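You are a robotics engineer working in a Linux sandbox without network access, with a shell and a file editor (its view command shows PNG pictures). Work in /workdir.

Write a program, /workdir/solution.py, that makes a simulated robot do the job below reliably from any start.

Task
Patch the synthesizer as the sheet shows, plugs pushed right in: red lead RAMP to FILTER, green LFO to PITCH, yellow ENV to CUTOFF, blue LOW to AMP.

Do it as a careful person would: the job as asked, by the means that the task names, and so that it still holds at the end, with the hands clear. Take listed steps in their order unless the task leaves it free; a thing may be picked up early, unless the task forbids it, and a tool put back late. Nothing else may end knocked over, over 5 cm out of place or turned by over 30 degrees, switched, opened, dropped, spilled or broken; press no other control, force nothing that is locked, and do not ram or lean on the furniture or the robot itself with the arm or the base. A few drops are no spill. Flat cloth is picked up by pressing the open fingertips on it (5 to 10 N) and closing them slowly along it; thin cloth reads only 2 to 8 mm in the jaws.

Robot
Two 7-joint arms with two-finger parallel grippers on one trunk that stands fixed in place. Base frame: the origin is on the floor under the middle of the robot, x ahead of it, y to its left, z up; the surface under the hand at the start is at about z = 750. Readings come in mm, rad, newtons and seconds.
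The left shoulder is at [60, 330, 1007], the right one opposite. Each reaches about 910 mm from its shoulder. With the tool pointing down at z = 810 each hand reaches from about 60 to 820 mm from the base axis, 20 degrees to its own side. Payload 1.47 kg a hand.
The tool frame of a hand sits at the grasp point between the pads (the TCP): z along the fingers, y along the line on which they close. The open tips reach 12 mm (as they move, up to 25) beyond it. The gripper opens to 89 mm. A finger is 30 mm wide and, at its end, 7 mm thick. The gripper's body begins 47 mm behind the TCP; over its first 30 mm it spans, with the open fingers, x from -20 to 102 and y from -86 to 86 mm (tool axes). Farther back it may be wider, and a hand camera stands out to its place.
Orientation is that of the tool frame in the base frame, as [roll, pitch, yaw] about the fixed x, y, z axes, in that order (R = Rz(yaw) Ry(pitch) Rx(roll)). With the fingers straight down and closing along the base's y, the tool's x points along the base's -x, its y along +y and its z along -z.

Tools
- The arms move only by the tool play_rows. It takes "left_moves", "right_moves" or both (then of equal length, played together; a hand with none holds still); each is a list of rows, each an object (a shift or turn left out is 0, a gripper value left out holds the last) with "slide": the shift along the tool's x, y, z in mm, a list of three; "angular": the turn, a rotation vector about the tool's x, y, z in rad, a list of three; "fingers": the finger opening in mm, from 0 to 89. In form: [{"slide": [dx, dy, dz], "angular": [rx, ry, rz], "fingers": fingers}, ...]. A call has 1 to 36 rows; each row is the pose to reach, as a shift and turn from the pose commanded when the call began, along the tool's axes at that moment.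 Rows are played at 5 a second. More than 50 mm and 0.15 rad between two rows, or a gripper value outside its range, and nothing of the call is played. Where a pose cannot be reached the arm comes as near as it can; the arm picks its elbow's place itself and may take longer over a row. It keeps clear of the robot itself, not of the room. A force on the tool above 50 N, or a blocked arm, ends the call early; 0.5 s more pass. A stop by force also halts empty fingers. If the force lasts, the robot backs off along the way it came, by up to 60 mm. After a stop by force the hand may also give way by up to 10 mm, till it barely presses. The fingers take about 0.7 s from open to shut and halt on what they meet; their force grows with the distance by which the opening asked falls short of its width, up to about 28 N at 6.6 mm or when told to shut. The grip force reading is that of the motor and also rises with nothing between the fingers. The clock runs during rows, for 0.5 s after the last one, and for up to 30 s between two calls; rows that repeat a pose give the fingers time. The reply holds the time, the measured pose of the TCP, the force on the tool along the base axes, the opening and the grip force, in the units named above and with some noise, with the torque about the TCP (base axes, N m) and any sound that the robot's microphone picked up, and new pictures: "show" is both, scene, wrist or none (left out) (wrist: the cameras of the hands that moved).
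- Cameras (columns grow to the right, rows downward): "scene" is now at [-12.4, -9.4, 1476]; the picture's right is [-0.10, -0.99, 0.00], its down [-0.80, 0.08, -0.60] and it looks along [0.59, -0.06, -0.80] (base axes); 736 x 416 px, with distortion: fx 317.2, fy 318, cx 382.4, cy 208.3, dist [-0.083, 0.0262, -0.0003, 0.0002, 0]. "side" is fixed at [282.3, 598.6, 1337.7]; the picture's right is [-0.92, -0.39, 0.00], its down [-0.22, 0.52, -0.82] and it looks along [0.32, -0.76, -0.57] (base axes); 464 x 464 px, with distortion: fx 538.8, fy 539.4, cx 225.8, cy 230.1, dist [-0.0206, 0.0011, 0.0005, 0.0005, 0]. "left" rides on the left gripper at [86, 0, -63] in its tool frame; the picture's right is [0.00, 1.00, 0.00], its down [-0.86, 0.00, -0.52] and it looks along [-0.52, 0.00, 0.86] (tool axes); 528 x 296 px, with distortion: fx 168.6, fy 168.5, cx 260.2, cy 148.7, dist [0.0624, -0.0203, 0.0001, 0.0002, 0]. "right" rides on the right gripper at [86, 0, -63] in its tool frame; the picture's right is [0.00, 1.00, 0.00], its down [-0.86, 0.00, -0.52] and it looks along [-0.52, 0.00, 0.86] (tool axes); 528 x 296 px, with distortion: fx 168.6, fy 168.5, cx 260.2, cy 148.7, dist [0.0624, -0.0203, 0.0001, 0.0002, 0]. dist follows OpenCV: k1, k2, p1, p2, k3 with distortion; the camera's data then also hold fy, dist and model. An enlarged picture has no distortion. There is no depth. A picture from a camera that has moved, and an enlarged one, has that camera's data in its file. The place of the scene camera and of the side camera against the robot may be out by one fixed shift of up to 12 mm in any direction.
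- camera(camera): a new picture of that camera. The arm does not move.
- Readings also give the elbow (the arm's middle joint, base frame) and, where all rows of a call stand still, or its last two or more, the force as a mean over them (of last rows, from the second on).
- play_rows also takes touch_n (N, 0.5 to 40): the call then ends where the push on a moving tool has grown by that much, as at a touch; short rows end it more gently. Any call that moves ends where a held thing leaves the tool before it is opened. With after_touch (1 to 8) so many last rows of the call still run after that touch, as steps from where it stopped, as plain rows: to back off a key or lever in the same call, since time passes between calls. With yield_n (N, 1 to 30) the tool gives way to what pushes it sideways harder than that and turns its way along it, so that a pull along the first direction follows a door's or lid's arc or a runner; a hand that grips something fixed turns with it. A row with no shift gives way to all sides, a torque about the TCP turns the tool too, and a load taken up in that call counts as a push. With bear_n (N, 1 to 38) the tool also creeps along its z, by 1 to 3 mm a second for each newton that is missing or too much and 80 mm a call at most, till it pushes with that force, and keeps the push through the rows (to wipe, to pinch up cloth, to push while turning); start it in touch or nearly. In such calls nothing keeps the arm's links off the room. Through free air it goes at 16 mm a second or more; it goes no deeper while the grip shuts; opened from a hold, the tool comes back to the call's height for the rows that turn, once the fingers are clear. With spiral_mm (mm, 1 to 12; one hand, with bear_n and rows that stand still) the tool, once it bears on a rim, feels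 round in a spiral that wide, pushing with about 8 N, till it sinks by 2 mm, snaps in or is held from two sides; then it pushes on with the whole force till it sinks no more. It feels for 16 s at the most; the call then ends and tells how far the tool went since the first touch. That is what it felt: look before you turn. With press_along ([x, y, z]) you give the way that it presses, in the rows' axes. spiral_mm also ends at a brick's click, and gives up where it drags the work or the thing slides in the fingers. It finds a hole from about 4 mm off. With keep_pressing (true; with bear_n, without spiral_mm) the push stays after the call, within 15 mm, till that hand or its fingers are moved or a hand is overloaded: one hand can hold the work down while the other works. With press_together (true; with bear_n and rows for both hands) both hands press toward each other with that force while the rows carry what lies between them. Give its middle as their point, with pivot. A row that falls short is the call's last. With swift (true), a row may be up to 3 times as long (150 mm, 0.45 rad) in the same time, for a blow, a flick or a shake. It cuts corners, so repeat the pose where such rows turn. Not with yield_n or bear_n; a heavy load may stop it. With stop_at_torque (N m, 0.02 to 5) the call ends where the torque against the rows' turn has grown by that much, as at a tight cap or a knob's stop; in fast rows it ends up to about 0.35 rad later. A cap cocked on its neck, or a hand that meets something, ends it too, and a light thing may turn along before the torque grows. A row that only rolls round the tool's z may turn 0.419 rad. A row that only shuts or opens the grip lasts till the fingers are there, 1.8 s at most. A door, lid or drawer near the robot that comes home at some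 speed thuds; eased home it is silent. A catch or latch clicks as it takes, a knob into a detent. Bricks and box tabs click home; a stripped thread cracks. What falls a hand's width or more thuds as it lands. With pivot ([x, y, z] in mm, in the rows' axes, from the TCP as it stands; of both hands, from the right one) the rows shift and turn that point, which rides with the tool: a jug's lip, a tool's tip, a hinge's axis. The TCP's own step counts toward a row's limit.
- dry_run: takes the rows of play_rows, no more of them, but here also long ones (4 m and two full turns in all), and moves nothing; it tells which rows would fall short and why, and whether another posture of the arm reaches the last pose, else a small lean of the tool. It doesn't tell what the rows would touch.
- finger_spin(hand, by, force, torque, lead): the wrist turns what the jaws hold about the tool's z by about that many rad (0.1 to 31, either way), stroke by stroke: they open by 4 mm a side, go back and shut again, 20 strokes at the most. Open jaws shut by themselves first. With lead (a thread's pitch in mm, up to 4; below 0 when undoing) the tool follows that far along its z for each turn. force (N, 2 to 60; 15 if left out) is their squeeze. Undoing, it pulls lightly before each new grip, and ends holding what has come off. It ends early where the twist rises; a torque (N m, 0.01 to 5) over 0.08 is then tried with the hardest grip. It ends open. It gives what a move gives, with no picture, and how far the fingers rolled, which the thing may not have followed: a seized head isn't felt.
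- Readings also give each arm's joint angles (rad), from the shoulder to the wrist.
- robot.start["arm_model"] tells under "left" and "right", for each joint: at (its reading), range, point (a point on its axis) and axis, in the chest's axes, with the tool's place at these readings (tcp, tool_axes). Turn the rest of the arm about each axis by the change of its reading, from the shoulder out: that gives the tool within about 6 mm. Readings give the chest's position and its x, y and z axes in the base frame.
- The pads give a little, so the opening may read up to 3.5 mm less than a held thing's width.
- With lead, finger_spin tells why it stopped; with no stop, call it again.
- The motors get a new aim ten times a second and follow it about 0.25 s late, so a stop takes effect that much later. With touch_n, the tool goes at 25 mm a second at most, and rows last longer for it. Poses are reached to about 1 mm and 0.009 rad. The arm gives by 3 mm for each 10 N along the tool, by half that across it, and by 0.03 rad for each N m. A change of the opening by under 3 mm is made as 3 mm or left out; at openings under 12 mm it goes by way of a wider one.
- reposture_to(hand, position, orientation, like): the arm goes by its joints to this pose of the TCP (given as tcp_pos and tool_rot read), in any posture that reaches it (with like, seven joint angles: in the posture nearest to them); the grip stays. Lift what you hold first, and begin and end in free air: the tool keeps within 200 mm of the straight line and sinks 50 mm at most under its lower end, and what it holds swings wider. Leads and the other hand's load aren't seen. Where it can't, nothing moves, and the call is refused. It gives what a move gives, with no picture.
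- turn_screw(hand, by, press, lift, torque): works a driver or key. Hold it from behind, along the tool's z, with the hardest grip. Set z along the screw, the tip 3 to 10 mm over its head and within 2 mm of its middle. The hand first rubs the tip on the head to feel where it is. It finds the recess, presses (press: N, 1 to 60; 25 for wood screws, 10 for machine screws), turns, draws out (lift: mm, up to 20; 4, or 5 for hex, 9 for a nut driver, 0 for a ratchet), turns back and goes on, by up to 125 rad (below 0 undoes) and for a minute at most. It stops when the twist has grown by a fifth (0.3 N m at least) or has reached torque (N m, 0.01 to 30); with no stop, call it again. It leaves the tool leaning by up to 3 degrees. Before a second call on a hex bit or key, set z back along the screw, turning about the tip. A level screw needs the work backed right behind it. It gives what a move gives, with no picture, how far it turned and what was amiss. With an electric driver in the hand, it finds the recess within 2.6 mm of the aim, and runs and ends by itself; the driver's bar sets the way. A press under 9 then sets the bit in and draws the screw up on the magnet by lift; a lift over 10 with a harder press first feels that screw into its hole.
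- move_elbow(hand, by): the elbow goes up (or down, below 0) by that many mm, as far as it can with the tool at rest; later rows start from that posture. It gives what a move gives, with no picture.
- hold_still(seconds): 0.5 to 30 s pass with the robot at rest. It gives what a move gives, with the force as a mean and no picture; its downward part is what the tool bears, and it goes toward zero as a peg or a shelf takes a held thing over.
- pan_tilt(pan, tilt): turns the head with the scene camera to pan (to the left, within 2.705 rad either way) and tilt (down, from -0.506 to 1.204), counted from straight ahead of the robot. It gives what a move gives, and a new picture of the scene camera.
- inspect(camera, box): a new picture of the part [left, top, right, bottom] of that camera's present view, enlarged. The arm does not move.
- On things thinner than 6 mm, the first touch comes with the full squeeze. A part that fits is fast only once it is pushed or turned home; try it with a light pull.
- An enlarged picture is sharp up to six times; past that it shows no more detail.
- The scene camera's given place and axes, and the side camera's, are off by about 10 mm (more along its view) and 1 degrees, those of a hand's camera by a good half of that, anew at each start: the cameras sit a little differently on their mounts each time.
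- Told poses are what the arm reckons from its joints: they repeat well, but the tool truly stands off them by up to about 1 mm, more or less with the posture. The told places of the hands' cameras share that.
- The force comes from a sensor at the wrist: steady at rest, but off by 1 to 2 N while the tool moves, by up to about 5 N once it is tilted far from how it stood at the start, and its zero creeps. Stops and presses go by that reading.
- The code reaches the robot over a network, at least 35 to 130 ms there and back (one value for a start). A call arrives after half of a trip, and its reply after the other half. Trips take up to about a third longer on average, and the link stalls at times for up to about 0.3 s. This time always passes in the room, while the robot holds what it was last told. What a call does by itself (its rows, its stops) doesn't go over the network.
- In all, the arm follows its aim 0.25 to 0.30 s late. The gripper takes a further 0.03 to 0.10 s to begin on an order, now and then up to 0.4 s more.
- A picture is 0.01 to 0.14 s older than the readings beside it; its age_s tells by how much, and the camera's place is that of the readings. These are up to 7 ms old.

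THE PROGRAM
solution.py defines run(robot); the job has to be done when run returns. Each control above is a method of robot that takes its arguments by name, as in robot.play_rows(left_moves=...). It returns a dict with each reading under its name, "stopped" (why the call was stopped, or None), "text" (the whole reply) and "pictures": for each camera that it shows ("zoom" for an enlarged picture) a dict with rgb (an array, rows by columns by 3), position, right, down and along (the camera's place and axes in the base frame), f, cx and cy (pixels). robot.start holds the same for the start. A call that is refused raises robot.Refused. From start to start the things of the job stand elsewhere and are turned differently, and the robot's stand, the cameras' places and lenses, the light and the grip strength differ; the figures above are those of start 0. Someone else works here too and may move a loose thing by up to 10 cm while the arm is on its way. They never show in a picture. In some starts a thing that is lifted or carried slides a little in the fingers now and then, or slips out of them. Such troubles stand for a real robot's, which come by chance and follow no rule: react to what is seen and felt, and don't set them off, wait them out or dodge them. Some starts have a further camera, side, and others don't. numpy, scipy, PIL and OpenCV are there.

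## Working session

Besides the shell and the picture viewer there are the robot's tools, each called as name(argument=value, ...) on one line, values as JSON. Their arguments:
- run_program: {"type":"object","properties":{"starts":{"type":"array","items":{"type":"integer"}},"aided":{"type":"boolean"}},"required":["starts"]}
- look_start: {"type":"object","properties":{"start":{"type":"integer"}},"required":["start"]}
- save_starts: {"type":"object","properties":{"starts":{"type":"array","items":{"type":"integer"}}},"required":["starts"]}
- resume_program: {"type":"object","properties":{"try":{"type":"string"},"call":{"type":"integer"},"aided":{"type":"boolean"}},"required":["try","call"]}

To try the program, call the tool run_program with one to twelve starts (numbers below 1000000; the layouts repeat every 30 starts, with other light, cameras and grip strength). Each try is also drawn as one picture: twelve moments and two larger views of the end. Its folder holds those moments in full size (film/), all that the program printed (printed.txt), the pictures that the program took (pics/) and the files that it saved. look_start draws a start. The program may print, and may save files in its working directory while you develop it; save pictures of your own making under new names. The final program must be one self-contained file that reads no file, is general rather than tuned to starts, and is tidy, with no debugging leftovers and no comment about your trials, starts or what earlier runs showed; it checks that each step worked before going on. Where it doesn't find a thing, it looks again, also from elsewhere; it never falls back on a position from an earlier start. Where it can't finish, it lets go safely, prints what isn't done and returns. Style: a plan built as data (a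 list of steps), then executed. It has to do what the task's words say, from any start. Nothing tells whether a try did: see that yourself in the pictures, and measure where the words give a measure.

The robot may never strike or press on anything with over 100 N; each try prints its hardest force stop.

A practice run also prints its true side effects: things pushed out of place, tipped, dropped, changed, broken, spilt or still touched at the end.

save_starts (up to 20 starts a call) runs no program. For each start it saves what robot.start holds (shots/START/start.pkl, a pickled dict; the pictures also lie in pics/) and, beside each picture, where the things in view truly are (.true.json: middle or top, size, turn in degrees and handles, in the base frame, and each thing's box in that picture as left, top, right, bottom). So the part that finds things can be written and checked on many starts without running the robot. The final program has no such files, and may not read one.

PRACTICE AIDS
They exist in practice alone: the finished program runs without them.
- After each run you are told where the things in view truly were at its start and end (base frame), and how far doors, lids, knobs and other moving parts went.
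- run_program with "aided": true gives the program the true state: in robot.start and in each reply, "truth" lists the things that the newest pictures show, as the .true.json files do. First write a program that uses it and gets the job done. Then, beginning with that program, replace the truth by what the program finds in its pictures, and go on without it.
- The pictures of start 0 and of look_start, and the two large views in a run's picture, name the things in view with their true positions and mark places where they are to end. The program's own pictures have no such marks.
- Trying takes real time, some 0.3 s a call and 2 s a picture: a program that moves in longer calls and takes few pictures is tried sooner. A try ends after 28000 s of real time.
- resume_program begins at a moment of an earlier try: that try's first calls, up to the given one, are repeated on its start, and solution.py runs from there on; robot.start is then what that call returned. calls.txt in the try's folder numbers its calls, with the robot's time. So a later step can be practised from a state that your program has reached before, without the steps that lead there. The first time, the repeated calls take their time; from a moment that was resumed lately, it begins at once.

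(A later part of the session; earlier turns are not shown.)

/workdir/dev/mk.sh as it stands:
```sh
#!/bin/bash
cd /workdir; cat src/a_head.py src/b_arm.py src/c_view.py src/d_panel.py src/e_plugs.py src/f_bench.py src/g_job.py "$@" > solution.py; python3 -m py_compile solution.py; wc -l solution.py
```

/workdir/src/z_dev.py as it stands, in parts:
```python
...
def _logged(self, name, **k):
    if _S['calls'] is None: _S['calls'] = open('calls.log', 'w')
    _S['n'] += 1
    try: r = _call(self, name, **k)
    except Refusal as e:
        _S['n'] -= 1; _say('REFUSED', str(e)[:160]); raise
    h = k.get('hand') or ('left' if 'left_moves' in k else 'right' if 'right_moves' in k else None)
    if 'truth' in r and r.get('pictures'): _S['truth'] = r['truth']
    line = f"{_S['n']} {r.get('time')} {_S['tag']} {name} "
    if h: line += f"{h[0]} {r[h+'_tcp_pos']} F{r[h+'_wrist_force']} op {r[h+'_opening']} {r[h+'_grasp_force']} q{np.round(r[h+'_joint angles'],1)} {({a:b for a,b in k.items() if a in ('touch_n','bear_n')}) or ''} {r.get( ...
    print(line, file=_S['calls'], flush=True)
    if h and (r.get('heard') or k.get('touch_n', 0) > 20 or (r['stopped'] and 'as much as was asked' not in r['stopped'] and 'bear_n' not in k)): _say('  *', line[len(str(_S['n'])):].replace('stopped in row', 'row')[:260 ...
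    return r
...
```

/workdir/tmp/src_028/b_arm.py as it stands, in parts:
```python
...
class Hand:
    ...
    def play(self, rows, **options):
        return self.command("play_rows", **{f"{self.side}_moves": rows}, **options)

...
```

```bash
cd /workdir; tmp/o.sh 029_88 029_118 029_111 | cut -c1-250; f(){ sed -n "$2p" runs/$1/calls.log | sed 's/q\[[^]]*\]//; s/play_rows //; s/stopped in row/row/; s/(\w* hand): the force on the tool changed by as much.*/T/; s/(\w* hand): it sank.*/S/' | cut -c1-120; }; f 029_start118 143,165
```

```text
#### 029_88
36 FILTER l L9 (587,264) lay(375,3) az-90 sw11 0.93 t13 h(8,-1,24) ok
75 RAMP l L9 (437,11) az-75 t1 h(0,0,19) ok
107 PITCH l L15 (555,175) CAUGHT CAUGHT CAUGHT CAUGHT tip False -84.0 CAUGHT CAUGHT tip True 86.0 lay(372,47) az-83 t10 h(7,0,22) ok
186 LFO l L9 (444,36) az23 t2 h(0,0,18) ok
217 CUTOFF r L9 (434,-199) lay(376,-92) az90 t1 h(2,0,19) ok
256 ENV r L9 (405,-94) az75 t1 h(1,0,19) ok
286 AMP r L9 0.0, 20, 6.0 (610,-335) lay(377,-137) az90 sw11 0.9 t4 h(1,-1,20) ok
326 LOW r L3 (463,-122) az98 t2 h(1,0,12) [349: 828.5 NO] put(606,-306,779) | 358 the blue plug did not snap into LOW
363 LOW r L9 (595,-323) az68 t1 h(1,0,21) ok | 394 !! The synthesizer is patched.
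#### 029_118
36 FILTER l L9 (588,263) lay(375,3) az-90 t1 h(0,0,13) ok
75 RAMP l L9 (432,-2) az-82 t3 h(0,0,22) ok
106 PITCH l L15 (556,174) CAUGHT CAUGHT CAUGHT CAUGHT tip False -84.0 CAUGHT CAUGHT CAUGHT tip False 86.0 | 167 the cord is caught
172 PITCH l L15 (554,169) lay(373,76) az-83 t1 h(0,0,20) ok
209 LFO l L9 (432,79) az23 t2 h(-2,3,12) ok
241 CUTOFF r L9 (440,-158) lay(375,-91) az83 t1 h(0,0,21) ok
279 ENV r L9 (440,-82) az75 t0 h(1,1,13) ok
310 AMP r L9 (630,-371) lay(376,-136) az90 t2 h(0,0,13) ok
349 LOW r L9 (391,-144) az82 t1 h(0,0,20) ok | 380 !! The synthesizer is patched.
#### 029_111
35 FILTER l L3 (692,310) lay(423,159) az30 t3 h(-2,-1,12) ok
74 RAMP l L9 (456,88) az-83 t0 h(-1,0,18) ok
105 PITCH l L9 (492,207) lay(400,111) az-75 t2 h(0,0,20) ok
143 LFO l L9 (463,89) az23 t1 h(-4,-1,17) ok
175 CUTOFF r L9 (497,-154) lay(400,-24) az90 t3 h(0,0,19) ok
214 ENV r L9 (420,-27) az75 t3 h(-3,2,16) ok
245 AMP r L-12 RELOC(739,-252) lay(410,-132) put(534,-269,780)
278 AMP r L9 (522,-260) lay(400,-69) az83 t4 h(-1,1,20) ok
317 LOW | 317 no grasp | 325 *  793.8 unplug play_rows r [602.6, -89.9, 873.3] F[-1.1, 2.0, -6.6] op 13.9 27.5 q[ 0.1  0.6 -0.1  1.9  1.7  1.4 -2.5] {'touch_n' | 326 UNPLUGGED right lay(410,-6) az90 t3 h(2,0,19) ok
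352 LOW r L9 (500,-84) az105 t1 h(-4,2,20) ok | 383 !! The synthesizer is patched.
143 316.7 tip_case r [741.8, -158.2, 903.0] F[-0.2, -0.6, -0.6] op 29.7 0.0     
144 321.9 tip_case r [740.6, -158.1, 792.4] F[-0.3, -0.5, -0.6] op 29.7 0.1  {'touch_n': 4.0}   
145 325.0 tip_case r [726.8, -158.7, 793.0] F[0.4, -0.7, -0.3] op 29.7 0.1  {'touch_n': 2.0}  row 12 T
146 326.9 tip_case r [726.8, -159.5, 792.9] F[-0.2, -3.0, -0.5] op 10.8 27.7     
147 329.0 tip_case r [725.4, -160.2, 796.2] F[1.7, -2.6, -11.3] op 10.8 28.0     
148 332.1 raise_lead l [578.7, 160.0, 900.0] F[0.3, 0.1, 0.0] op 14.0 28.1  {'touch_n': 4.0}   
149 334.9 raise_lead l [583.1, 158.5, 943.4] F[2.0, -1.2, -2.2] op 14.0 28.1  {'touch_n': 4.0}  row 5 T
150 336.0 raise_lead l [582.3, 158.6, 928.0] F[0.2, -0.1, -0.2] op 14.0 27.3     
151 338.1 tip_case r [726.5, -156.9, 810.0] F[-1.8, 1.6, -12.9] op 11.3 28.0     
152 343.4 raise_lead l [586.8, 157.4, 1038.8] F[0.2, -0.2, 0.1] op 14.0 27.9  {'touch_n': 4.0}   
153 348.6 raise_lead l [572.2, 162.9, 1138.6] F[1.4, -0.8, -2.7] op 14.0 27.6  {'touch_n': 4.0}  row 11 T
154 349.8 raise_lead l [571.7, 162.4, 1124.3] F[0.3, 0.0, -0.3] op 14.0 27.5     
155 352.1 tip_case r [725.7, -155.4, 823.0] F[-2.2, 1.8, -12.1] op 10.8 27.8     
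156 354.5 raise_lead l [561.7, 166.1, 1155.7] F[0.4, -0.9, -1.4] op 14.0 28.1  {'touch_n': 4.0}  row 4 T
157 355.6 raise_lead l [563.0, 165.9, 1139.9] F[0.2, -0.3, 0.0] op 14.0 28.9     
158 360.1 tip_case r [727.0, -159.3, 794.0] F[-3.1, -2.4, -4.9] op 10.8 27.9     
159 362.7 tip_case r [727.0, -159.3, 794.0] F[-0.3, -0.4, -0.3] op 29.7 0.1     
160 363.8 tip_case r [741.3, -159.2, 791.1] F[-0.3, -0.3, -0.3] op 29.7 0.1     
161 369.7 tip_case r [740.8, -159.6, 922.9] F[0.0, -0.3, -0.3] op 29.7 0.0  {'touch_n': 4.0}   
162 373.6 tip_case reposture_to r [340.1, -344.7, 1129.8] F[0.0, -0.6, 0.0] op 29.7 0.1     
163 374.5 tip_case r [340.0, -344.8, 1130.0] F[0.0, -0.3, -0.2] op 29.7 0.0     
164 387.9 lift l [579.4, 160.1, 829.7] F[0.1, 0.0, 0.0] op 14.0 27.5  {'touch_n': 4.0}   
165 392.3 lift l [579.7, 159.4, 779.9] F[-0.4, -0.1, 1.1] op 14.0 27.8  {'touch_n': 4.0}  row 19 T
```

```bash
cd /workdir && dev/mk.sh && wc -l solution.py && awk 'length>120' solution.py | wc -l && python3 -m pyflakes solution.py 2>&1 | head; sed -n 1,420p solution.py
```

```text
1773 solution.py
1773 solution.py
0
python3.13: No module named pyflakes
"""Patch the synthesizer: each plug is taken across its barrel, turned upright and pushed into its jack.

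Lengths are in mm, angles in rad, forces in N. The panel frame has its origin in the LFO jack,
x away from the player, y to the player's left and z up.
"""
from collections import Counter, namedtuple
from functools import lru_cache
from itertools import cycle, product

import cv2
import numpy as np
from scipy.ndimage import map_coordinates
from scipy.optimize import least_squares
from scipy.spatial import cKDTree
from scipy.spatial.transform import Rotation as Rot

PATCH = [("red", "RAMP", "FILTER"), ("green", "LFO", "PITCH"), ("yellow", "ENV", "CUTOFF"), ("blue", "LOW", "AMP")]

# The synthesizer and its leads.
ROWS = [("RAMP", "PULSE", "LFO", "ENV", "LOW"), ("PITCH", "FILTER", "GATE", "CUTOFF", "AMP")]
JACKS = {name: np.array([-47.0 * i, 90.0 - 45.0 * j, 0.0]) for i, row in enumerate(ROWS) for j, name in enumerate(row)}
TABLE_Z, CASE_HEIGHT = 750.0, 56.0
CASE_FRONT, CASE_BACK, CASE_SIDE, CHEEK_Y = -84.0, 86.0, 129.0, 124.0
PIN, BARREL, BOOT, RADIUS, CORD = 30.0, 29.5, 13.5, 7.0, 380.0

SIDES = {"left": 1, "right": -1}
GENTLE = 4.0  # the force that counts as a touch
UP = np.array([0.0, 0.0, 1.0])
DEG = np.pi / 180

Box = namedtuple("Box", "centre axes half")
Plug = namedtuple("Plug", "shoulder tail")  # where the pin meets the barrel, and the unit vector toward the cord


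class Trouble(Exception):
    """A step did not go as planned; it may be tried again after a fresh look."""


class Refusal(Trouble):
    """The robot did not take a call, and nothing moved."""


# ---------------------------------------------------------------- geometry

def unit(v):
    return v / np.maximum(np.linalg.norm(v, axis=-1, keepdims=True), 1e-9)


def dist(a, b):
    return np.linalg.norm(np.asarray(a) - b, axis=-1)


def wrap(angle):
    return (angle + np.pi) % (2 * np.pi) - np.pi


def heading(azimuth, slope=0.0):
    return np.array([np.cos(azimuth) * np.cos(slope), np.sin(azimuth) * np.cos(slope), np.sin(slope)])


def azimuth_of(v):
    return np.arctan2(v[1], v[0])


def turn(vector):
    return Rot.from_rotvec(vector).as_matrix()


def turn_between(a, b):
    """The rotation vector that takes the axes a to the axes b."""
    return Rot.from_matrix(b @ a.T).as_rotvec()


def tool_axes(azimuth, tilt):
    """Fingers swung from straight down toward the azimuth by tilt, with the camera ahead of or above them."""
    x, z = heading(azimuth, tilt), heading(azimuth, tilt - np.pi / 2)
    return np.stack([x, np.cross(z, x), z], 1)


def box_between(low, high, origin=np.zeros(3), axes=np.eye(3)):
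    low, high = np.array(low, float), np.array(high, float)
    return Box(origin + axes @ (low + high) / 2, axes, (high - low) / 2)


def rod(a, b, radius):
    along = unit(b - a)
    across = unit(np.cross(along, UP if abs(along[2]) < 0.9 else [0.0, 1.0, 0.0]))
    return Box((a + b) / 2, np.stack([along, across, np.cross(along, across)], 1),
               np.array([dist(a, b) / 2, radius, radius]))


def gaps(points, boxes):
    """For each point a lower bound of its distance to the boxes; below zero inside of one."""
    points = np.asarray(points, np.float32)
    flat = points.reshape(-1, 3).T
    gap = np.full(flat.shape[1], 1e3, np.float32)
    for centre, axes, half in boxes:
        local = np.abs(axes.T.astype(np.float32) @ flat - (centre @ axes).astype(np.float32)[:, None])
        gap = np.minimum(gap, (local - half.astype(np.float32)[:, None]).max(0))
    return gap.reshape(points.shape[:-1])


def skin(near, far, step):
    """Points on the solid between two rectangles, each given as (x0, x1, y0, y1, z)."""
    near, far = np.array(near, float), np.array(far, float)
    size = np.maximum(near[[1, 3]] - near[[0, 2]], far[[1, 3]] - far[[0, 2]])
    counts = np.ceil(np.append(size, np.abs(far - near).max()) / step).astype(int) + 1
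    grid = np.array(list(product(*(np.linspace(0, 1, n) for n in counts))))
    u, v, w = grid[((grid == 0) | (grid == 1)).any(1)].T
    x0, x1, y0, y1, z = near[:, None] + (far - near)[:, None] * w
    return np.stack([x0 + (x1 - x0) * u, y0 + (y1 - y0) * v, z], 1)


PAD_HALF, PAD_END = 16.0, 24.5
PALM = np.vstack([skin((-22, 22, -51, 51, -47), (-38, 38, -51, 51, -160), 17),
                  skin((-57, -33, -17, 17, -80), (-57, -33, -17, 17, -121), 14),
                  skin((85, 95, -14, 14, -64), (70, 108, -14, 14, -86), 14),
                  skin((70, 108, -14, 14, -86), (30, 75, -14, 14, -122), 14)])


@lru_cache(maxsize=None)
def hull(opening):
    """Points on the hand, in the tool frame, for openings of up to 40."""
    y = opening / 2
    finger = np.vstack([skin((-PAD_HALF, PAD_HALF, y, y + 7, PAD_END), (-PAD_HALF, PAD_HALF, y, y + 12, 17), 8),
                        skin((-PAD_HALF, PAD_HALF, y, y + 12, 17), (-PAD_HALF, PAD_HALF, y, y + 14, -22), 13),
                        skin((-12, 12, y, y + 14, -22), (-12, 12, y + 30, y + 52, -42), 12),
                        skin((-12, 12, y + 30, y + 52, -42), (-12, 12, y + 30, y + 52, -54), 12)])
    return np.vstack([finger, finger * [1, -1, 1], PALM])


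def placed(points, pos, rot):
    """Points of the tool frame in the base frame, for one pose or many."""
    return np.asarray(pos)[..., None, :] + points @ np.swapaxes(rot, -1, -2)


def plug_in_hand(lean, depth, start):
    """A plug between the pads, in the tool frame.

    Its tail is turned by lean from the camera's side toward the wrist. The pads begin at start
    behind its shoulder and reach past its axis by depth.
    """
    tail = np.array([np.cos(lean), 0.0, -np.sin(lean)])
    past = np.sign(np.cos(lean)) * np.array([np.sin(lean), 0.0, np.cos(lean)])
    corners = np.array([[-PAD_HALF, 0.0, PAD_END], [PAD_HALF, 0.0, PAD_END]])
    return Plug(((corners @ tail).min() - start) * tail + ((corners @ past).max() - depth) * past, tail)


def middle(plug):
    return plug.shoulder + plug.tail * BARREL / 2


def spine(plug, lengths):
    """Points on a plug's axis, at these distances behind its shoulder."""
    return plug.shoulder + np.outer(lengths, plug.tail)


def end_for_end(plug):
    return Plug(plug.shoulder + plug.tail * BARREL, -plug.tail)


def underside(plug):
    """The height of a lying plug's lowest point."""
    return (spine(plug, (-PIN, 0, BARREL))[:, 2] - (3.0, RADIUS, RADIUS)).min()


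def pose_for(held, plug, across):
    """The tool pose that puts a plug held as `held` onto `plug`, with the tool's y toward `across`."""
    def frame(tail, y):
        y = unit(y - tail * (y @ tail))
        return np.stack([tail, y, np.cross(tail, y)], 1)
    rot = frame(plug.tail, across) @ frame(held.tail, np.array([0.0, 1.0, 0.0])).T
    return plug.shoulder - rot @ held.shoulder, rot


# ---------------------------------------------------------------- arms

class Arm:
    """Kinematics of one arm, for many postures at once."""

    SEEDS = np.array([[-1.3, -0.4, -1.0, 0.9, -2.9, 0.4, -2.9], [1.3, 1.0, 1.0, 2.5, 2.9, 1.8, 2.9]])
    STRAIGHT_ELBOW, LINK_RADIUS = 2.72, np.repeat([65.0, 62.0, 46.0], 5)

    def __init__(self, start, side):
        model = start["arm_model"][side]
        axes, origin = np.array(start["chest axes"]).T, np.array(start["chest position"])
        self.at = np.array(model["at"])
        self.low, self.high = np.array(model["range"]).T
        self.high[3] = min(self.high[3], self.STRAIGHT_ELBOW + 0.1)
        self.point = np.array(model["point"]) @ axes.T + origin
        self.axis = unit(np.array(model["axis"]) @ axes.T)
        self.tcp = axes @ model["tcp"] + origin
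        self.tool = Rot.from_matrix(axes @ np.array(model["tool_axes"]).T).as_matrix()
        self.random = np.random.default_rng(0)

    def forward(self, q):
        """The tool's position and axes, and each joint's point and axis."""
        q = np.atleast_2d(q) - self.at
        rot, shift = np.tile(np.eye(3), (len(q), 1, 1)), np.zeros((len(q), 3))
        points, axes = np.empty((len(q), 7, 3)), np.empty((len(q), 7, 3))
        for i, (point, axis) in enumerate(zip(self.point, self.axis)):
            points[:, i], axes[:, i] = rot @ point + shift, rot @ axis
            k, a = np.cross(np.eye(3), axis), q[:, i, None, None]
            rot = rot @ (np.eye(3) + np.sin(a) * k + (1 - np.cos(a)) * (k @ k))
            shift = points[:, i] - rot @ point
        return rot @ self.tcp + shift, rot @ self.tool, points, axes

    def links(self, points):
        """Centres of the balls, of LINK_RADIUS, that cover the arm."""
        chain, t = points[:, [1, 3, 4, 6], None], np.linspace(0, 1, 5)[:, None]
        return (chain[:, :-1] * (1 - t) + chain[:, 1:] * t).reshape(len(points), -1, 3)

    def solve(self, pos, rot, seeds, rounds):
        """Damped least squares from each seed, shunning the joint limits; also tells which ones arrived."""
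        q, low, high = np.array(seeds, float), self.low + 0.12, self.high - 0.12
        for k in range(rounds + 1):
            p, r, points, axes = self.forward(q)
            error = np.hstack([(pos - p) / 300, Rot.from_matrix(rot @ r.transpose(0, 2, 1)).as_rotvec()])
            if k == rounds:
                return q, np.abs(error).max(1) < 3e-3
            jac = np.concatenate([np.cross(axes, p[:, None] - points) / 300, axes], 2)
            push = 0.3 * (np.maximum(low + 0.35 - q, 0) - np.maximum(q - high + 0.35, 0)) * (k < rounds - 4)
            rest = error - np.einsum("nij,ni->nj", jac, push)
            gram = jac.transpose(0, 2, 1) @ jac + 1e-4 * np.eye(6)
            step = push + (jac @ np.linalg.solve(gram, rest[..., None]))[..., 0]
            q = np.clip(q + step / np.maximum(1, np.abs(step).max(1, keepdims=True) / 0.4), low, high)

    def strain(self, q):
        """A cost for joints near their limits, a swung-out elbow and a wrist bent the wrong way."""
        room = np.minimum(q - self.low, self.high - q)
        return (4 * np.maximum(0.4 - room, 0).sum(-1) + 0.5 * np.abs(q[..., 2]) ** 2
                + 4 * np.maximum(0.35 - q[..., 5], 0))

    def postures(self, chains, now, tries):
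        """Postures along chains of poses, from `now` and random seeds: the chain's index and its postures."""
        pos = np.array([[p for p, _ in chain] for chain in chains])
        rot = np.array([[r for _, r in chain] for chain in chains])
        index = np.repeat(np.arange(len(chains)), tries + 1)
        q = self.random.uniform(*self.SEEDS, (len(index), 7))
        q[::tries + 1] = now
        q, ok = self.solve(pos[index, -1], rot[index, -1], q, 28)
        index, path = index[ok], q[ok, None]
        for k in range(pos.shape[1] - 2, -1, -1):
            if not len(index):
                return index, np.empty((0, pos.shape[1], 7))
            q, ok = self.solve(pos[index, k], rot[index, k], path[:, 0], 12)
            ok &= np.abs(q - path[:, 0]).max(1) < 0.5 + dist(pos[index, k], pos[index, k + 1]) / 250
            index, path = index[ok], np.concatenate([q[:, None], path], 1)[ok]
        return index, path


class Hand:
    """One hand of the robot: its readings and its moves. `held` is the plug in it, in the tool frame."""

    COARSE = hull(40)[::3]

    def __init__(self, link, side):
        self.link, self.side, self.sign = link, side, SIDES[side]
        self.arm = Arm(link.robot.start, side)
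        self.camera = Camera(link, side, link.robot.start["pictures"][side], self)
        self.held, self.width = None, 0.0

    def read(self, name):
        return np.array(self.link.now[f"{self.side}_{name}"], float)

    @property
    def pose(self):
        return self.read("tcp_pos"), Rot.from_euler("xyz", self.read("tool_rot")).as_matrix()

    @property
    def joints(self):
        return self.read("joint angles")

    @property
    def plug(self):
        pos, rot = self.pose
        return Plug(pos + rot @ self.held.shoulder, rot @ self.held.tail)

    def take(self, plug):
        """Note that this plug is held; the pads keep it in the plane between them."""
        pos, rot = self.pose
        tail = unit(plug.tail @ rot * [1, 0, 1])
        self.held = Plug((middle(plug) - pos) @ rot * [1, 0, 1] - tail * BARREL / 2, tail)
        self.width = self.read("opening")

    def boxes(self):
        """The room that this arm takes up."""
        pos, rot, points, _ = self.arm.forward(self.joints)
        chain = points[0, [1, 3, 4, 6]]
        return [rod(a, b, 55.0) for a, b in zip(chain, chain[1:])] + [
            box_between((-45, -65, -160), (105, 65, 25), pos[0], rot[0])]

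    def command(self, name, **arguments):
        """Make a call that moves this hand; tell whether it was stopped."""
        reply = self.link.call(name, **arguments)
        if self.held is not None and self.read("opening") < 0.5 * self.width:
            self.held = None
            raise Trouble(f"the lead slipped out of the {self.side} hand")
        return bool(reply["stopped"])

    def play(self, rows, **options):
        return self.command("play_rows", **{f"{self.side}_moves": rows}, **options)

    def slide(self, goal, axes=None, step=30.0, touch=None):
        """Go straight to a pose, or only till a touch of that many N; tell whether something stopped the hand."""
        pos, rot = self.pose
        shift, swing = (goal - pos) @ rot, np.zeros(3) if axes is None else turn_between(rot, axes) @ rot
        count = int(max(min(np.linalg.norm(shift) / step, 34), np.linalg.norm(swing) / 0.1)) + 1
        rows = [{"slide": (shift * k / count).tolist(), "angular": (swing * k / count).tolist()}
                for k in range(1, count + 1)]
        return self.play(rows + rows[-1:], **({"touch_n": touch} if touch else {}))

    def shift(self, by, **options):
        return self.slide(self.pose[0] + by, **options)

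    def feel_to(self, goal, axes=None, touch=GENTLE):
        """Go straight to a pose through what should be free air."""
        if self.slide(goal, axes, step=12.0, touch=touch):
            raise Trouble(f"the {self.side} hand met something on its way")
        if dist(self.pose[0], goal) > 6:
            raise Trouble(f"the {self.side} hand fell short of its goal")

    def press(self, force, spiral):
        """Press straight down, feeling round for a hole; tell whether one was found."""
        return self.play([{}] * 4, bear_n=force, spiral_mm=spiral, press_along=(-UP @ self.pose[1]).tolist())

    def grip(self, opening):
        if opening:
            self.held = None
        self.play([{"fingers": opening}] * 4)
        return float(self.read("opening"))

    def swing(self, q):
        """Go by the joints to a posture."""
        pos, rot, _, _ = self.arm.forward(q)
        stopped = self.command("reposture_to", hand=self.side, position=pos[0].tolist(), like=q.tolist(),
                               orientation=Rot.from_matrix(rot[0]).as_euler("xyz").tolist())
        if stopped or dist(self.pose[0], pos[0]) > 15:
            raise Trouble(f"the {self.side} arm was stopped on its way")

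    def room(self, q, boxes, points=None):
        """How far arm and hand stay from the boxes, for postures in an array of any shape."""
        pos, rot, joints, _ = self.arm.forward(q.reshape(-1, 7))
        gap = (gaps(self.arm.links(joints), boxes) - self.arm.LINK_RADIUS).min(1)
        if points is not None:
            gap = np.minimum(gap, gaps(placed(points, pos, rot), boxes).min(1))
        return gap.reshape(q.shape[:-1])

    def line_cost(self, a, b, boxes, extra):
        """The cost of straight joint moves from postures a to postures b; 100 and more where they hit something.

        extra(positions, axes) adds a cost for poses of the tool on the way.
        """
        a, b = np.broadcast_arrays(np.atleast_2d(a), np.atleast_2d(b))
        t = np.linspace(0, 1, 12)[1:, None]
        q = a[:, None] * (1 - t) + b[:, None] * t
        points = self.COARSE if self.held is None else np.vstack([self.COARSE, spine(self.held, (-PIN, 0))])
        gap, least = self.room(q, boxes, points).min(1), min(self.room(self.joints, boxes, points) - 1, 5)
        cost = 0.5 * np.linalg.norm(b - a, axis=1) + np.maximum(35 - gap, 0) / 10 + 100 * (gap < least)
        pos, rot, _, _ = self.arm.forward(q.reshape(-1, 7))
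        return cost + extra(pos, rot).reshape(q.shape[:2]).max(1)

    def route(self, goals, costs, boxes, extra):
        """The best of the goal postures, and the way there: straight, or by one posture in between."""
        now = self.joints
        near = np.argsort(costs + 0.5 * np.linalg.norm(goals - now, axis=1))[:60]
        total = costs[near] + self.line_cost(now, goals[near], boxes, extra)
        best, way = near[total.argmin()], []
        if total.min() > costs[near[0]] + 0.5 * np.linalg.norm(goals[near[0]] - now) + 1:
            random = self.arm.random
            pick = random.choice(np.append(near[:8], best), 240)
            via = now + (goals[pick] - now) * random.uniform(0.2, 0.8, (240, 1)) + random.normal(0, 0.3, (240, 7))
            via = np.clip(via, self.arm.low + 0.15, self.arm.high - 0.15)
            around = (costs[pick] + self.line_cost(now, via, boxes, extra)
                      + self.line_cost(via, goals[pick], boxes, extra) + 0.3)
            if around.min() < total.min():
                best, way, total = pick[around.argmin()], [via[around.argmin()]], around
        if total.min() >= 100:
            raise Trouble(f"the {self.side} arm has no free way to its goal")
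        return best, way + [goals[best]]

    def reach(self, chains, boxes, tries=10):
        """Postures that follow chains of poses with the arm in the clear: chain index, postures and cost."""
        index, path = self.arm.postures(chains, self.joints, tries) if len(chains) else ([], [])
        if not len(index):
            return np.empty(0, int), np.empty((0, 1, 7)), np.empty(0)
        gap = self.room(path, boxes).min(1)
        cost = self.arm.strain(path).max(1) + np.maximum(30 - gap, 0) / 15
        clear = (gap > 0) & (self.room(path[:, 0], boxes, self.COARSE) > 10)
        return index[clear], path[clear], cost[clear]

    def efforts(self, chains, boxes):
        """The cost of each chain of poses in its best posture; infinite where there is none."""
        index, _, cost = self.reach(chains, boxes)
        best = np.full(len(chains), np.inf)
        np.minimum.at(best, index, cost)
        return best

    def travel(self, chains, costs, boxes, extra):
        """Go to the first pose of the best chain of poses, and give that chain's index."""
        index, path, cost = self.reach(chains, boxes, max(16, 40 // max(len(chains), 1)))
        if not len(index):
            raise Trouble(f"the {self.side} hand cannot reach its goal")
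        cost = cost + np.asarray(costs, float)[index]
        for parts in (1, 2, 3, 3, 3):
            best, way = self.route(path[:, 0], cost, boxes, extra)
            try:
                for q in way:
                    for part in np.linspace(self.joints, q, parts + 1)[1:]:
                        self.swing(part)
            except Refusal:
                cost[np.abs(path[:, 0] - way[-1]).max(1) < 0.3] += parts - 1
            else:
                self.play([{}])
                return index[best]
        raise Trouble(f"the {self.side} arm was refused every way to its goal")


class Link:
    """The robot and its latest readings."""
```

```bash
cd /workdir && sed -n 420,900p solution.py
```

```text
    """The robot and its latest readings."""

    def __init__(self, robot):
        self.robot, self.now, self.last = robot, dict(robot.start), {}

    def call(self, name, **arguments):
        try:
            reply = getattr(self.robot, name)(**arguments)
        except self.robot.Refused as refusal:
            raise Refusal(f"{name} was refused: {refusal}") from None
        self.last = reply
        self.now.update(reply)
        return reply

    def heard(self, sound):
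        """Whether the microphone picked up this sound during the last call."""
        return sound in str(self.last.get("heard"))


# ---------------------------------------------------------------- cameras

def camera_frame(picture):
    axes = np.array([picture["right"], picture["down"], picture["along"]], float).T
    return np.array(picture["position"], float), Rot.from_matrix(axes).as_matrix()


class View:
    """An enlarged picture, free of distortion, with the camera that took it."""

    def __init__(self, camera, picture):
        self.camera, self.rgb = camera, np.asarray(picture["rgb"])
        self.told = camera_frame(picture)
        self.f, self.middle = picture["f"], np.array([picture["cx"], picture["cy"]], float)
        self.size = np.array(self.rgb.shape[1::-1])

    def frame(self, fix=None):
        """The camera's place and axes, with the error of its mounting taken out."""
        fix = self.camera.fix if fix is None else fix
        pos, axes = self.told
        return pos + axes @ fix[:3], axes @ turn(fix[3:])

    def project(self, points, fix=None):
        pos, axes = self.frame(fix)
        local = (points - pos) @ axes
        return self.middle + self.f * local[..., :2] / np.maximum(local[..., 2:], 1.0)

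    def scale(self, points):
        """Pixels for each mm at these points."""
        pos, axes = self.frame()
        return self.f / np.maximum((points - pos) @ axes[:, 2], 1.0)

    def on_level(self, pixels, z):
        """Where the rays through these pixels meet the height z."""
        pos, axes = self.frame()
        flat = (np.asarray(pixels, float) - self.middle) / self.f
        rays = np.concatenate([flat, np.ones_like(flat[..., :1])], -1) @ axes.T
        return pos + rays * ((z - pos[2]) / np.minimum(rays[..., 2:], -1e-3))

    def shows(self, pixels, margin=0):
        return ((pixels >= margin) & (pixels <= self.size - 1 - margin)).all(-1)

    def sample(self, image, points):
        """The image's values at a grid of points; zero outside of it."""
        return cv2.remap(image, self.project(points).astype(np.float32), None, cv2.INTER_LINEAR)


class Camera:
    """The scene camera or a hand's camera; `fix` is the error of its mounting, as a shift and a turn."""

    def __init__(self, link, name, picture, hand=None):
        self.link, self.name, self.hand, self.lens = link, name, hand, picture
        self.fix = np.zeros(6)
        self.doubt = np.array([10.0, 10.0, 30.0, DEG, DEG, DEG]) * (0.6 if hand else 1.0)
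        pos, axes = camera_frame(picture)
        tcp, rot = hand.pose if hand else (np.zeros(3), np.eye(3))
        self.mount = rot.T @ (pos - tcp), rot.T @ axes

    def look(self, points=None):
        """A picture enlarged onto these points, or of all that the camera sees."""
        size = np.array(self.lens["rgb"].shape[1::-1], float)
        low, high = np.zeros(2), size
        if points is not None:
            tcp, rot = self.hand.pose if self.hand else (np.zeros(3), np.eye(3))
            local = (points - tcp - rot @ self.mount[0]) @ rot @ self.mount[1]
            flat = np.clip(local[:, :2] / np.maximum(local[:, 2:], 1.0), -1.6, 1.6)
            k1, k2 = self.lens.get("dist", (0, 0))[:2]
            r2 = (flat ** 2).sum(1, keepdims=True)
            pixels = flat * (1 + k1 * r2 + k2 * r2 ** 2) * self.lens["f"] + [self.lens["cx"], self.lens["cy"]]
            span = size * np.clip((np.ptp(pixels, axis=0) / size).max(), 1 / 6, 1)
            low = np.clip((pixels.min(0) + pixels.max(0) - span) / 2, 0, size - span)
            high = low + span
        box = [int(round(v)) for v in (*low, *high)]
        return View(self, self.link.call("inspect", camera=self.name, box=box)["pictures"]["zoom"])

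    def aim(self, target, distance, rot):
        """The tool pose with these axes from which a hand's camera looks straight at the target."""
        return target - rot @ (self.mount[0] + distance * self.mount[1][:, 2]), rot

    def above(self, target, height):
        """Tool poses from which a hand's camera looks straight down at the target."""
        axes = [tool_axes(azimuth * DEG, tilt * DEG) for azimuth, tilt in product(range(-90, 91, 45), (15, 8))]
        return [(target + height * UP - rot @ self.mount[0], rot) for rot in axes]


def around(point, x, y=None, z=0.0):
    return point + np.array(list(product((-x, x), (-(y or x), y or x), (-z, z))))


# ---------------------------------------------------------------- finding the synthesizer

def panel_grid(x0, x1, y0, y1, step):
    x, y = np.meshgrid(np.arange(x0, x1 + step / 2, step), np.arange(y0, y1 + step / 2, step), indexing="ij")
    return np.stack([x, y, np.zeros_like(x)], -1)


def blurred(image, sigma):
    return cv2.GaussianBlur(image, (0, 0), max(float(sigma), 0.3))


def peak(scores):
    """The highest score and its place, to a fraction of a cell; None for the place if it lies on the border."""
    i, j = np.unravel_index(scores.argmax(), scores.shape)
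    if not (0 < i < scores.shape[0] - 1 and 0 < j < scores.shape[1] - 1):
        return scores[i, j], None
    lines = scores[i - 1:i + 2, j], scores[i, j - 1:j + 2]
    return scores[i, j], np.array([i, j]) + [(a - c) / min(2 * (a - 2 * b + c), -1e-9) for a, b, c in lines]


class Panel:
    """Where the synthesizer stands: pose is (x, y, yaw) and z the height of its panel.

    Until the cameras are calibrated the panel may look too large or small; a pose then has a scale as well.
    """

    STEP, FACE, TOLERANCE = 0.5, (-80.0, 26.0, -118.0, 118.0), 2.5
    GRID = panel_grid(*FACE, STEP)

    def __init__(self):
        self.pose, self.z, self.calibrated = None, TABLE_Z + CASE_HEIGHT, False
        x, y = self.GRID[..., 0], self.GRID[..., 1]
        face = np.zeros(x.shape, np.float32)
        for jack in JACKS.values():
            ring = np.hypot(x - jack[0], y - jack[1])
            face[(ring > 3.8) & (ring < 9.2)] = 0.6
            face[(abs(x + 20) < 6.5) & (abs(y - jack[1]) < 21)] = 0.8
            face[(abs(x + 67) < 4) & (abs(y - jack[1]) < 17)] = 0.4
        self.face = blurred(face, 1.5)
        self.marks = [self.mark(jack, 11.5, 11.5) for jack in JACKS.values()]
        self.ring = self.mark(JACKS["LFO"], 10, 10)[1]

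    def mark(self, point, *half):
        """A point of the panel, and the pattern around it."""
        (i, j), (di, dj) = ((point[:2] - self.FACE[::2]) / self.STEP).astype(int), (int(h / self.STEP) for h in half)
        return point, self.face[i - di:i + di + 1, j - dj:j + dj + 1]

    @property
    def yaw(self):
        return self.pose[2]

    @property
    def table(self):
        return self.z - CASE_HEIGHT

    def to_base(self, points, pose=None):
        x, y, yaw, scale = (*(self.pose if pose is None else pose), 1.0)[:4]
        return scale * np.asarray(points, float) @ turn(UP * yaw).T + [x, y, self.z]

    def to_panel(self, points):
        return (points - self.to_base(np.zeros(3))) @ turn(UP * self.yaw)

    def box(self, low, high):
        return box_between(low, high, self.to_base(np.zeros(3)), turn(UP * self.yaw))

    def outline(self, margin, pose=None):
        return self.to_base(around(np.array([-25.0, 0.0, 0.0]), 65 + margin, 130 + margin), pose)

    def shades(self, view, place, blur):
        """The view's brightness, smoothed over blur mm; strong colours count as dark."""
        return blurred(np.sqrt(view.rgb.min(2).astype(np.float32) + 4), blur * view.scale(place))

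    def search(self, view, guess, reach, swing):
        """The pose, within reach and swing of the guess, at which the view looks most like the panel, or None."""
        step, (x0, x1, y0, y1) = 2.0, self.FACE
        image = self.shades(view, self.to_base(np.zeros(3), guess), 1.2)
        pattern = blurred(self.face, 2.4)[::4, ::4]
        pattern = pattern - blurred(pattern, 5)
        grid, best = panel_grid(x0 - reach, x1 + reach, y0 - reach, y1 + reach, step), (0.0, None)
        yaws = guess[2] + np.linspace(-swing, swing, 2 * int(swing / (2.5 * DEG)) + 1)
        for rest in product(yaws) if self.calibrated else product(yaws, (0.86, 0.93, 1.0, 1.07, 1.15)):
            pose = (*guess[:2], *rest)
            flat = view.sample(image, self.to_base(grid, pose))
            flat = flat - blurred(flat, 5)
            flat = flat / (np.sqrt(blurred(flat ** 2, 8)) + 0.3)
            score, cell = peak(cv2.matchTemplate(flat, pattern, cv2.TM_CCORR) / np.abs(pattern).sum())
            if cell is not None and score > best[0]:
                best = score, np.array([*self.to_base([*(cell * step - reach), 0], pose)[:2], *rest])
        return best[1]

    def match(self, view, pose, marks, slack, least=0.68):
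        """Those of the marks that the view shows near their places for this pose, and their pixels."""
        image = self.shades(view, self.to_base(np.zeros(3), pose), 0.4)
        points, pixels = [], []
        for mark, pattern in marks:
            x, y = (np.array(pattern.shape) - 1) / 2 * self.STEP
            if not view.shows(view.project(self.to_base(around(mark, x - 3, y - 3), pose))).all():
                continue
            grid = self.to_base(panel_grid(-x - slack, x + slack, -y - slack, y + slack, self.STEP) + mark, pose)
            score, cell = peak(cv2.matchTemplate(view.sample(image, grid), pattern, cv2.TM_CCOEFF_NORMED))
            if cell is not None and score > least:
                points.append(mark)
                pixels.append(view.project(self.to_base(mark + [*(cell * self.STEP - slack), 0], pose)))
        return np.array(points), np.array(pixels)

    def sight(self, view, guess, reach):
        """The panel in one view: its pose, the marks seen and their pixels; None if it is not there."""
        pose = self.search(view, guess, reach, 10 * DEG)
        for slack in (7.0, 3.0):
            if pose is None:
                return None
            points, pixels = self.match(view, pose, self.marks, slack)
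            if len(points) < 4:
                return None
            seen = view.on_level(pixels, self.z)
            pose = least_squares(lambda p: (self.to_base(points, p) - seen)[:, :2].ravel(), pose,
                                 loss="cauchy", x_scale="jac").x
        good = dist(self.to_base(points, pose), seen) < 4
        if good.sum() < 4 or np.ptp(points[good, 1]) < 40:
            return None
        return pose[:3], points[good], pixels[good]

    def see_jack(self, view, jack):
        """Where a near view shows a jack; None if there is none about where it should be."""
        _, pixels = self.match(view, self.pose, [(JACKS[jack], self.ring)], 6.0, 0.62)
        return view.on_level(pixels[0], self.z) if len(pixels) else None

    def calibrate(self, sightings):
        """Fit the cameras' mountings and the panel's place to several views; give the misfit left."""
        cameras = list(dict.fromkeys(view.camera for view, _, _ in sightings))
        doubt = np.concatenate([camera.doubt for camera in cameras])

        def misfit(x):
            fixes = dict(zip(cameras, (x[4:] * doubt).reshape(-1, 6)))
            errors = []
            for view, points, pixels in sightings:
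                places = self.to_base(points, x[:3]) + UP * x[3]
                errors.append((view.project(places, fixes[view.camera]) - pixels) / view.scale(places)[:, None])
            return np.concatenate(errors).ravel()

        start = np.concatenate([self.pose[:3], [0.0], np.concatenate([camera.fix for camera in cameras]) / doubt])
        x = least_squares(lambda x: np.concatenate([misfit(x) / 0.6, x[3:4] / 1.5, x[4:]]), start,
                          loss="soft_l1", f_scale=2.0, x_scale="jac").x
        error = float(np.percentile(np.abs(misfit(x)), 95))
        if error <= self.TOLERANCE:
            self.pose, self.z, self.calibrated = x[:3], self.z + x[3], True
            for camera, fix in zip(cameras, (x[4:] * doubt).reshape(-1, 6)):
                camera.fix = fix
        return error

    def learn(self, sightings):
        """Take the panel's real look, lettering included, from the calibrated views."""
        faces = []
        for view, _, _ in sightings:
            grid = self.to_base(self.GRID)
            face = view.sample(self.shades(view, grid[0, 0], 0.4), grid)
            shown = view.shows(view.project(grid))
            faces.append(np.where(shown, (face - face[shown].mean()) / face[shown].std(), np.nan))
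        self.face = np.nan_to_num(np.nanmedian(faces, 0)).astype(np.float32)
        self.marks = [self.mark(jack, 11.5, 11.5) for jack in JACKS.values()]
        self.marks += [self.mark(jack - (20, 0, 0), 9, 18) for jack in JACKS.values()]


# ---------------------------------------------------------------- finding plugs

# Hue and its tolerance, in degrees, and the saturation that marks the core of each lead's colour.
COLOURS = {"red": (-4, 15, 0.36), "green": (135, 45, 0.24), "yellow": (55, 19, 0.48), "blue": (220, 25, 0.3)}


def colour_mask(view, colour, scale):
    """Pixels of a colour: its saturated cores, grown over gloss and shade to where the chroma falls off."""
    hue, tolerance, core = COLOURS[colour]
    image = blurred(view.rgb.astype(np.float32), 0.7)
    grey = np.median(image[::4, ::4].reshape(-1, 3), 0) + 5
    h, s, v = cv2.split(cv2.cvtColor(image * np.clip(grey.mean() / grey, 0.85, 1.2), cv2.COLOR_RGB2HSV))
    chroma = s * v * (np.abs((h - hue + 180) % 360 - 180) < tolerance)

    def widest(values, mm):
        size = 2 * max(int(round(mm * scale)), 2) + 1
        return cv2.dilate(values, cv2.getStructuringElement(cv2.MORPH_ELLIPSE, (size, size)))

    near_core = widest((chroma > core * (v + 12)).astype(np.uint8), 6.0)
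    return near_core & (chroma > 0.4 * widest(chroma, 2.5)) & (chroma > 0.3 * core * v + 6)


class Silhouette:
    """What a view shows of one colour, as the signed distance to its edge in pixels; below zero inside."""

    def __init__(self, view, colour, near):
        self.view, mask = view, colour_mask(view, colour, view.scale(near))
        _, labels, stats, _ = cv2.connectedComponentsWithStats(1 - mask, connectivity=4)
        mask[(stats[:, cv2.CC_STAT_AREA] < 70 * view.scale(near) ** 2)[labels]] = 1
        inside, outside = (cv2.distanceTransform(m, cv2.DIST_L2, cv2.DIST_MASK_PRECISE) for m in (mask, 1 - mask))
        self.edge = blurred(np.minimum(outside - inside + mask - 0.5, 500), 0.8)

    def depth(self, points):
        """How far, in mm, the points appear outside of the colour."""
        pixels = self.view.project(points)
        edge = map_coordinates(self.edge, [pixels[..., 1], pixels[..., 0]], order=1, mode="nearest")
        return np.where(self.view.shows(pixels), edge / self.view.scale(points), 10.0)

    def cores(self):
        """The pixels that lie deepest inside of the colour, the deepest first, and their depths in pixels."""
        rows, columns = np.nonzero((self.edge <= cv2.erode(self.edge, np.ones((5, 5)))) & (self.edge < -1.5))
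        order = np.argsort(self.edge[rows, columns])[:400]
        return np.stack([columns, rows], 1)[order], -self.edge[rows, columns][order]

    def spread(self, z):
        """Points of the colour, as if it all lay on the height z."""
        pixels = np.argwhere(self.edge < 0.3)[:, ::-1]
        return self.view.on_level(np.random.default_rng(0).permutation(pixels)[:4000], z)

    def bearings(self, plug):
        """Unit vectors across the plug: sideways as seen from the camera, and toward the cord in the picture."""
        ray = unit(plug.shoulder + plug.tail * BARREL / 2 - self.view.frame()[0])
        side = unit(np.cross(plug.tail, ray))
        return side, np.cross(side, plug.tail) * -np.sign(plug.tail @ ray + 1e-9)

    def misfit(self, plug):
        """How far the plug's outline lies from the colour's edge, point by point."""
        side, back = self.bearings(plug)
        along, radius, angle = OUTLINE.T[:, :, None]
        return self.depth(plug.shoulder + along * plug.tail + radius * (np.cos(angle) * side + np.sin(angle) * back))

    def likeness(self, plug):
        """From 0 to 1: is the colour where the plug's barrel and boot would be, and not beside them?"""
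        side, _ = self.bearings(plug)
        along, across, weight = PROBES.T
        inside = np.clip(0.5 - self.depth(plug.shoulder + along[:, None] * plug.tail + across[:, None] * side), 0, 1)
        return float(inside @ weight)


def plug_outline():
    """Points of a plug's outline, as distance from the shoulder, radius and angle round the axis."""
    flanks = [(a, RADIUS, 0) for a in np.linspace(3, BARREL - 3, 6)]
    boot = [(BARREL + 4, 4.0, 0), (BARREL + 8, 3.3, 0)]
    rims = [(0, RADIUS, -a * DEG) for a in (25, 40, 50, 58)] + [(BARREL, RADIUS, a * DEG) for a in (15, 30)]
    half = np.array(flanks + boot + rims)
    return np.vstack([half, half * [1, 1, -1] + [0, 0, np.pi]])


def plug_probes():
    """Points in and beside a plug, as distance from the shoulder, distance aside and weight."""
    groups = [(0.8, product(np.linspace(2, BARREL - 2, 6), (-4.5, 0, 4.5))),
              (0.2, product(BARREL + np.array([3, 6, 9, 13]), (0,))),
              (-0.5, product(np.linspace(2, BARREL - 2, 6), (-10, 10))),
              (-0.3, product((-8, -12, -16), (-2, 0, 2))),
              (-0.3, product(BARREL + np.array([8, 12]), (-7, 7)))]
    groups = [(weight, list(points)) for weight, points in groups]
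    return np.array([(*point, weight / len(points)) for weight, points in groups for point in points])


OUTLINE, PROBES = plug_outline(), plug_probes()
LIKE_A_PLUG = 0.55


def fit_plug(silhouettes, guess, doubts):
    """The plug that fits the silhouettes best, and the misfit of most of its outline.

    doubts(plug) gives the departures from what is expected, each in units of its uncertainty.
    """
    side = unit(np.cross(guess.tail, UP if abs(guess.tail[2]) < 0.9 else [1.0, 0.0, 0.0]))
    other = np.cross(guess.tail, side)

    def plug_at(x):
        tail = unit(guess.tail + (x[3] * side + x[4] * other) / 25)
        return Plug(guess.shoulder + x[:3] + (guess.tail - tail) * BARREL / 2, tail)

    def errors(x, soft):
        plug = plug_at(x)
        misfit = np.concatenate([s.misfit(plug) for s in silhouettes])
        return np.concatenate([np.sign(misfit) * soft * np.sqrt(np.log1p((misfit / soft) ** 2)) / 0.8, doubts(plug)])

    x = np.zeros(5)
    for soft in (4.0, 0.8):
        x = least_squares(lambda v: errors(v - 100, soft), x + 100, diff_step=5e-4, max_nfev=25, xtol=1e-5).x - 100
    plug = plug_at(x)
    return plug, max(float(np.percentile(np.abs(s.misfit(plug)), 70)) for s in silhouettes)


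def lying_on(z, height, slope):
    return lambda plug: [(underside(plug) - z) / height, plug.tail[2] / slope]


def spot_plugs(silhouette, level):
    """What may be plugs in one view, as (likeness, plug) with the likeliest first.

    They lie on the height level(pixel), which is None where none can.
    """
    view, tried, found = silhouette.view, [], []
    for pixel, depth in zip(*silhouette.cores()):
        z = level(pixel)
        if z is None:
            continue
        place = view.on_level(pixel, z + RADIUS)
        if not 3.8 < depth / view.scale(place) < 16 or any(dist(place, p) < 13 for p in tried):
            continue
        tried.append(place)
        tails = [heading(a * DEG) for a in range(0, 360, 15)]
        guess = max((Plug(place - tail * a, tail) for tail in tails for a in (7, 12, 16, 20, 25)),
                    key=silhouette.likeness)
        plug, _ = fit_plug([silhouette], guess, lying_on(z, 2.0, 0.03))
        found.append((silhouette.likeness(plug), plug))
    plugs = []
    for likeness, plug in sorted(found, key=lambda item: -item[0]):
        if all(dist(middle(plug), middle(other)) > 13 for _, other in plugs):
            plugs.append((likeness, plug))
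    return plugs


def strands(points):
    """The places where points of one colour form a single straight cord, each with the cord's direction."""
    for point in points[:300]:
        near = points[dist(points, point) < 14]
        spread, axes = np.linalg.eigh(np.cov(near.T, bias=True))
        if spread[1] < 2.2 ** 2 and spread[2] > 6.0 ** 2:
            yield near.mean(0), axes[:, 2]


# ---------------------------------------------------------------- the table as a whole

SHEET_HALF, SHEET_LENGTH, SHEET_LEAN = 212.0, 300.0, 27 * DEG
# The squares of the sheet's legend: how far left of its middle and how far up its face they are.
LEGEND = {"red": (177.0, 60.0), "green": (-21.0, 60.0), "yellow": (177.0, 27.0), "blue": (-21.0, 27.0)}
LOOP = 230.0  # how high above the panel a lead's loop may stand
WALL_AWAY, EDGE_AWAY = 540.0, 335.0  # the table reaches at least so far right of the synthesizer and before it


def find_sheet(silhouettes, table):
    """The middle of the sheet's foot and its axes (into it, left, up its face); None if its legend is not seen."""
    view, squares = silhouettes["red"].view, {colour: np.array([0.0, *at]) for colour, at in LEGEND.items()}
    height = table + squares["red"][2] * np.cos(SHEET_LEAN)
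    reds, greens = (view.on_level(silhouettes[colour].cores()[0][:25], height) for colour in ("red", "green"))
    best, sheet = 8.0, None
    for red, green in product(reds, greens):
        yaw = azimuth_of(red - green) - np.pi / 2
        if abs(dist(red, green) - dist(squares["red"], squares["green"])) < 18 and abs(yaw) < 45 * DEG:
            axes = turn(UP * yaw) @ turn([0.0, SHEET_LEAN, 0.0])
            foot = (red + green - axes @ (squares["red"] + squares["green"])) / 2
            score = sum(min(-silhouettes[c].depth((foot + axes @ at)[None])[0], 8.0) for c, at in squares.items())
            if score > best:
                best, sheet = score, (foot, axes)
    return sheet


def covers(view, corners):
    """A test of whether a pixel shows the solid with these corners."""
    outline = cv2.convexHull(view.project(corners).astype(np.float32))
    return lambda pixel: cv2.pointPolygonTest(outline, (float(pixel[0]), float(pixel[1])), False) >= 0


def plug_boxes(plug):
    return [rod(*spine(plug, (0, BARREL)), RADIUS), rod(*spine(plug, (-PIN, BARREL + BOOT)), 4.0)]


class Bench:
    """What stands and lies on the table.

    entered maps the jacks that a plug was brought to, and seated those that it still stands in, to its colour;
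    home holds those that it is right in. Loose plugs and cords are kept by colour.
    wall is the least y, and edge the least x, that the table is known to reach.
    """

    def __init__(self, wall):
        self.panel, self.sheet, self.wall, self.edge = Panel(), None, wall, 0.0
        self.entered, self.seated, self.home, self.loose, self.cords = {}, {}, set(), {}, {}

    def vacate(self, jack):
        self.entered.pop(jack, None)
        self.seated.pop(jack, None)
        self.home.discard(jack)

    def socket(self, jack):
```

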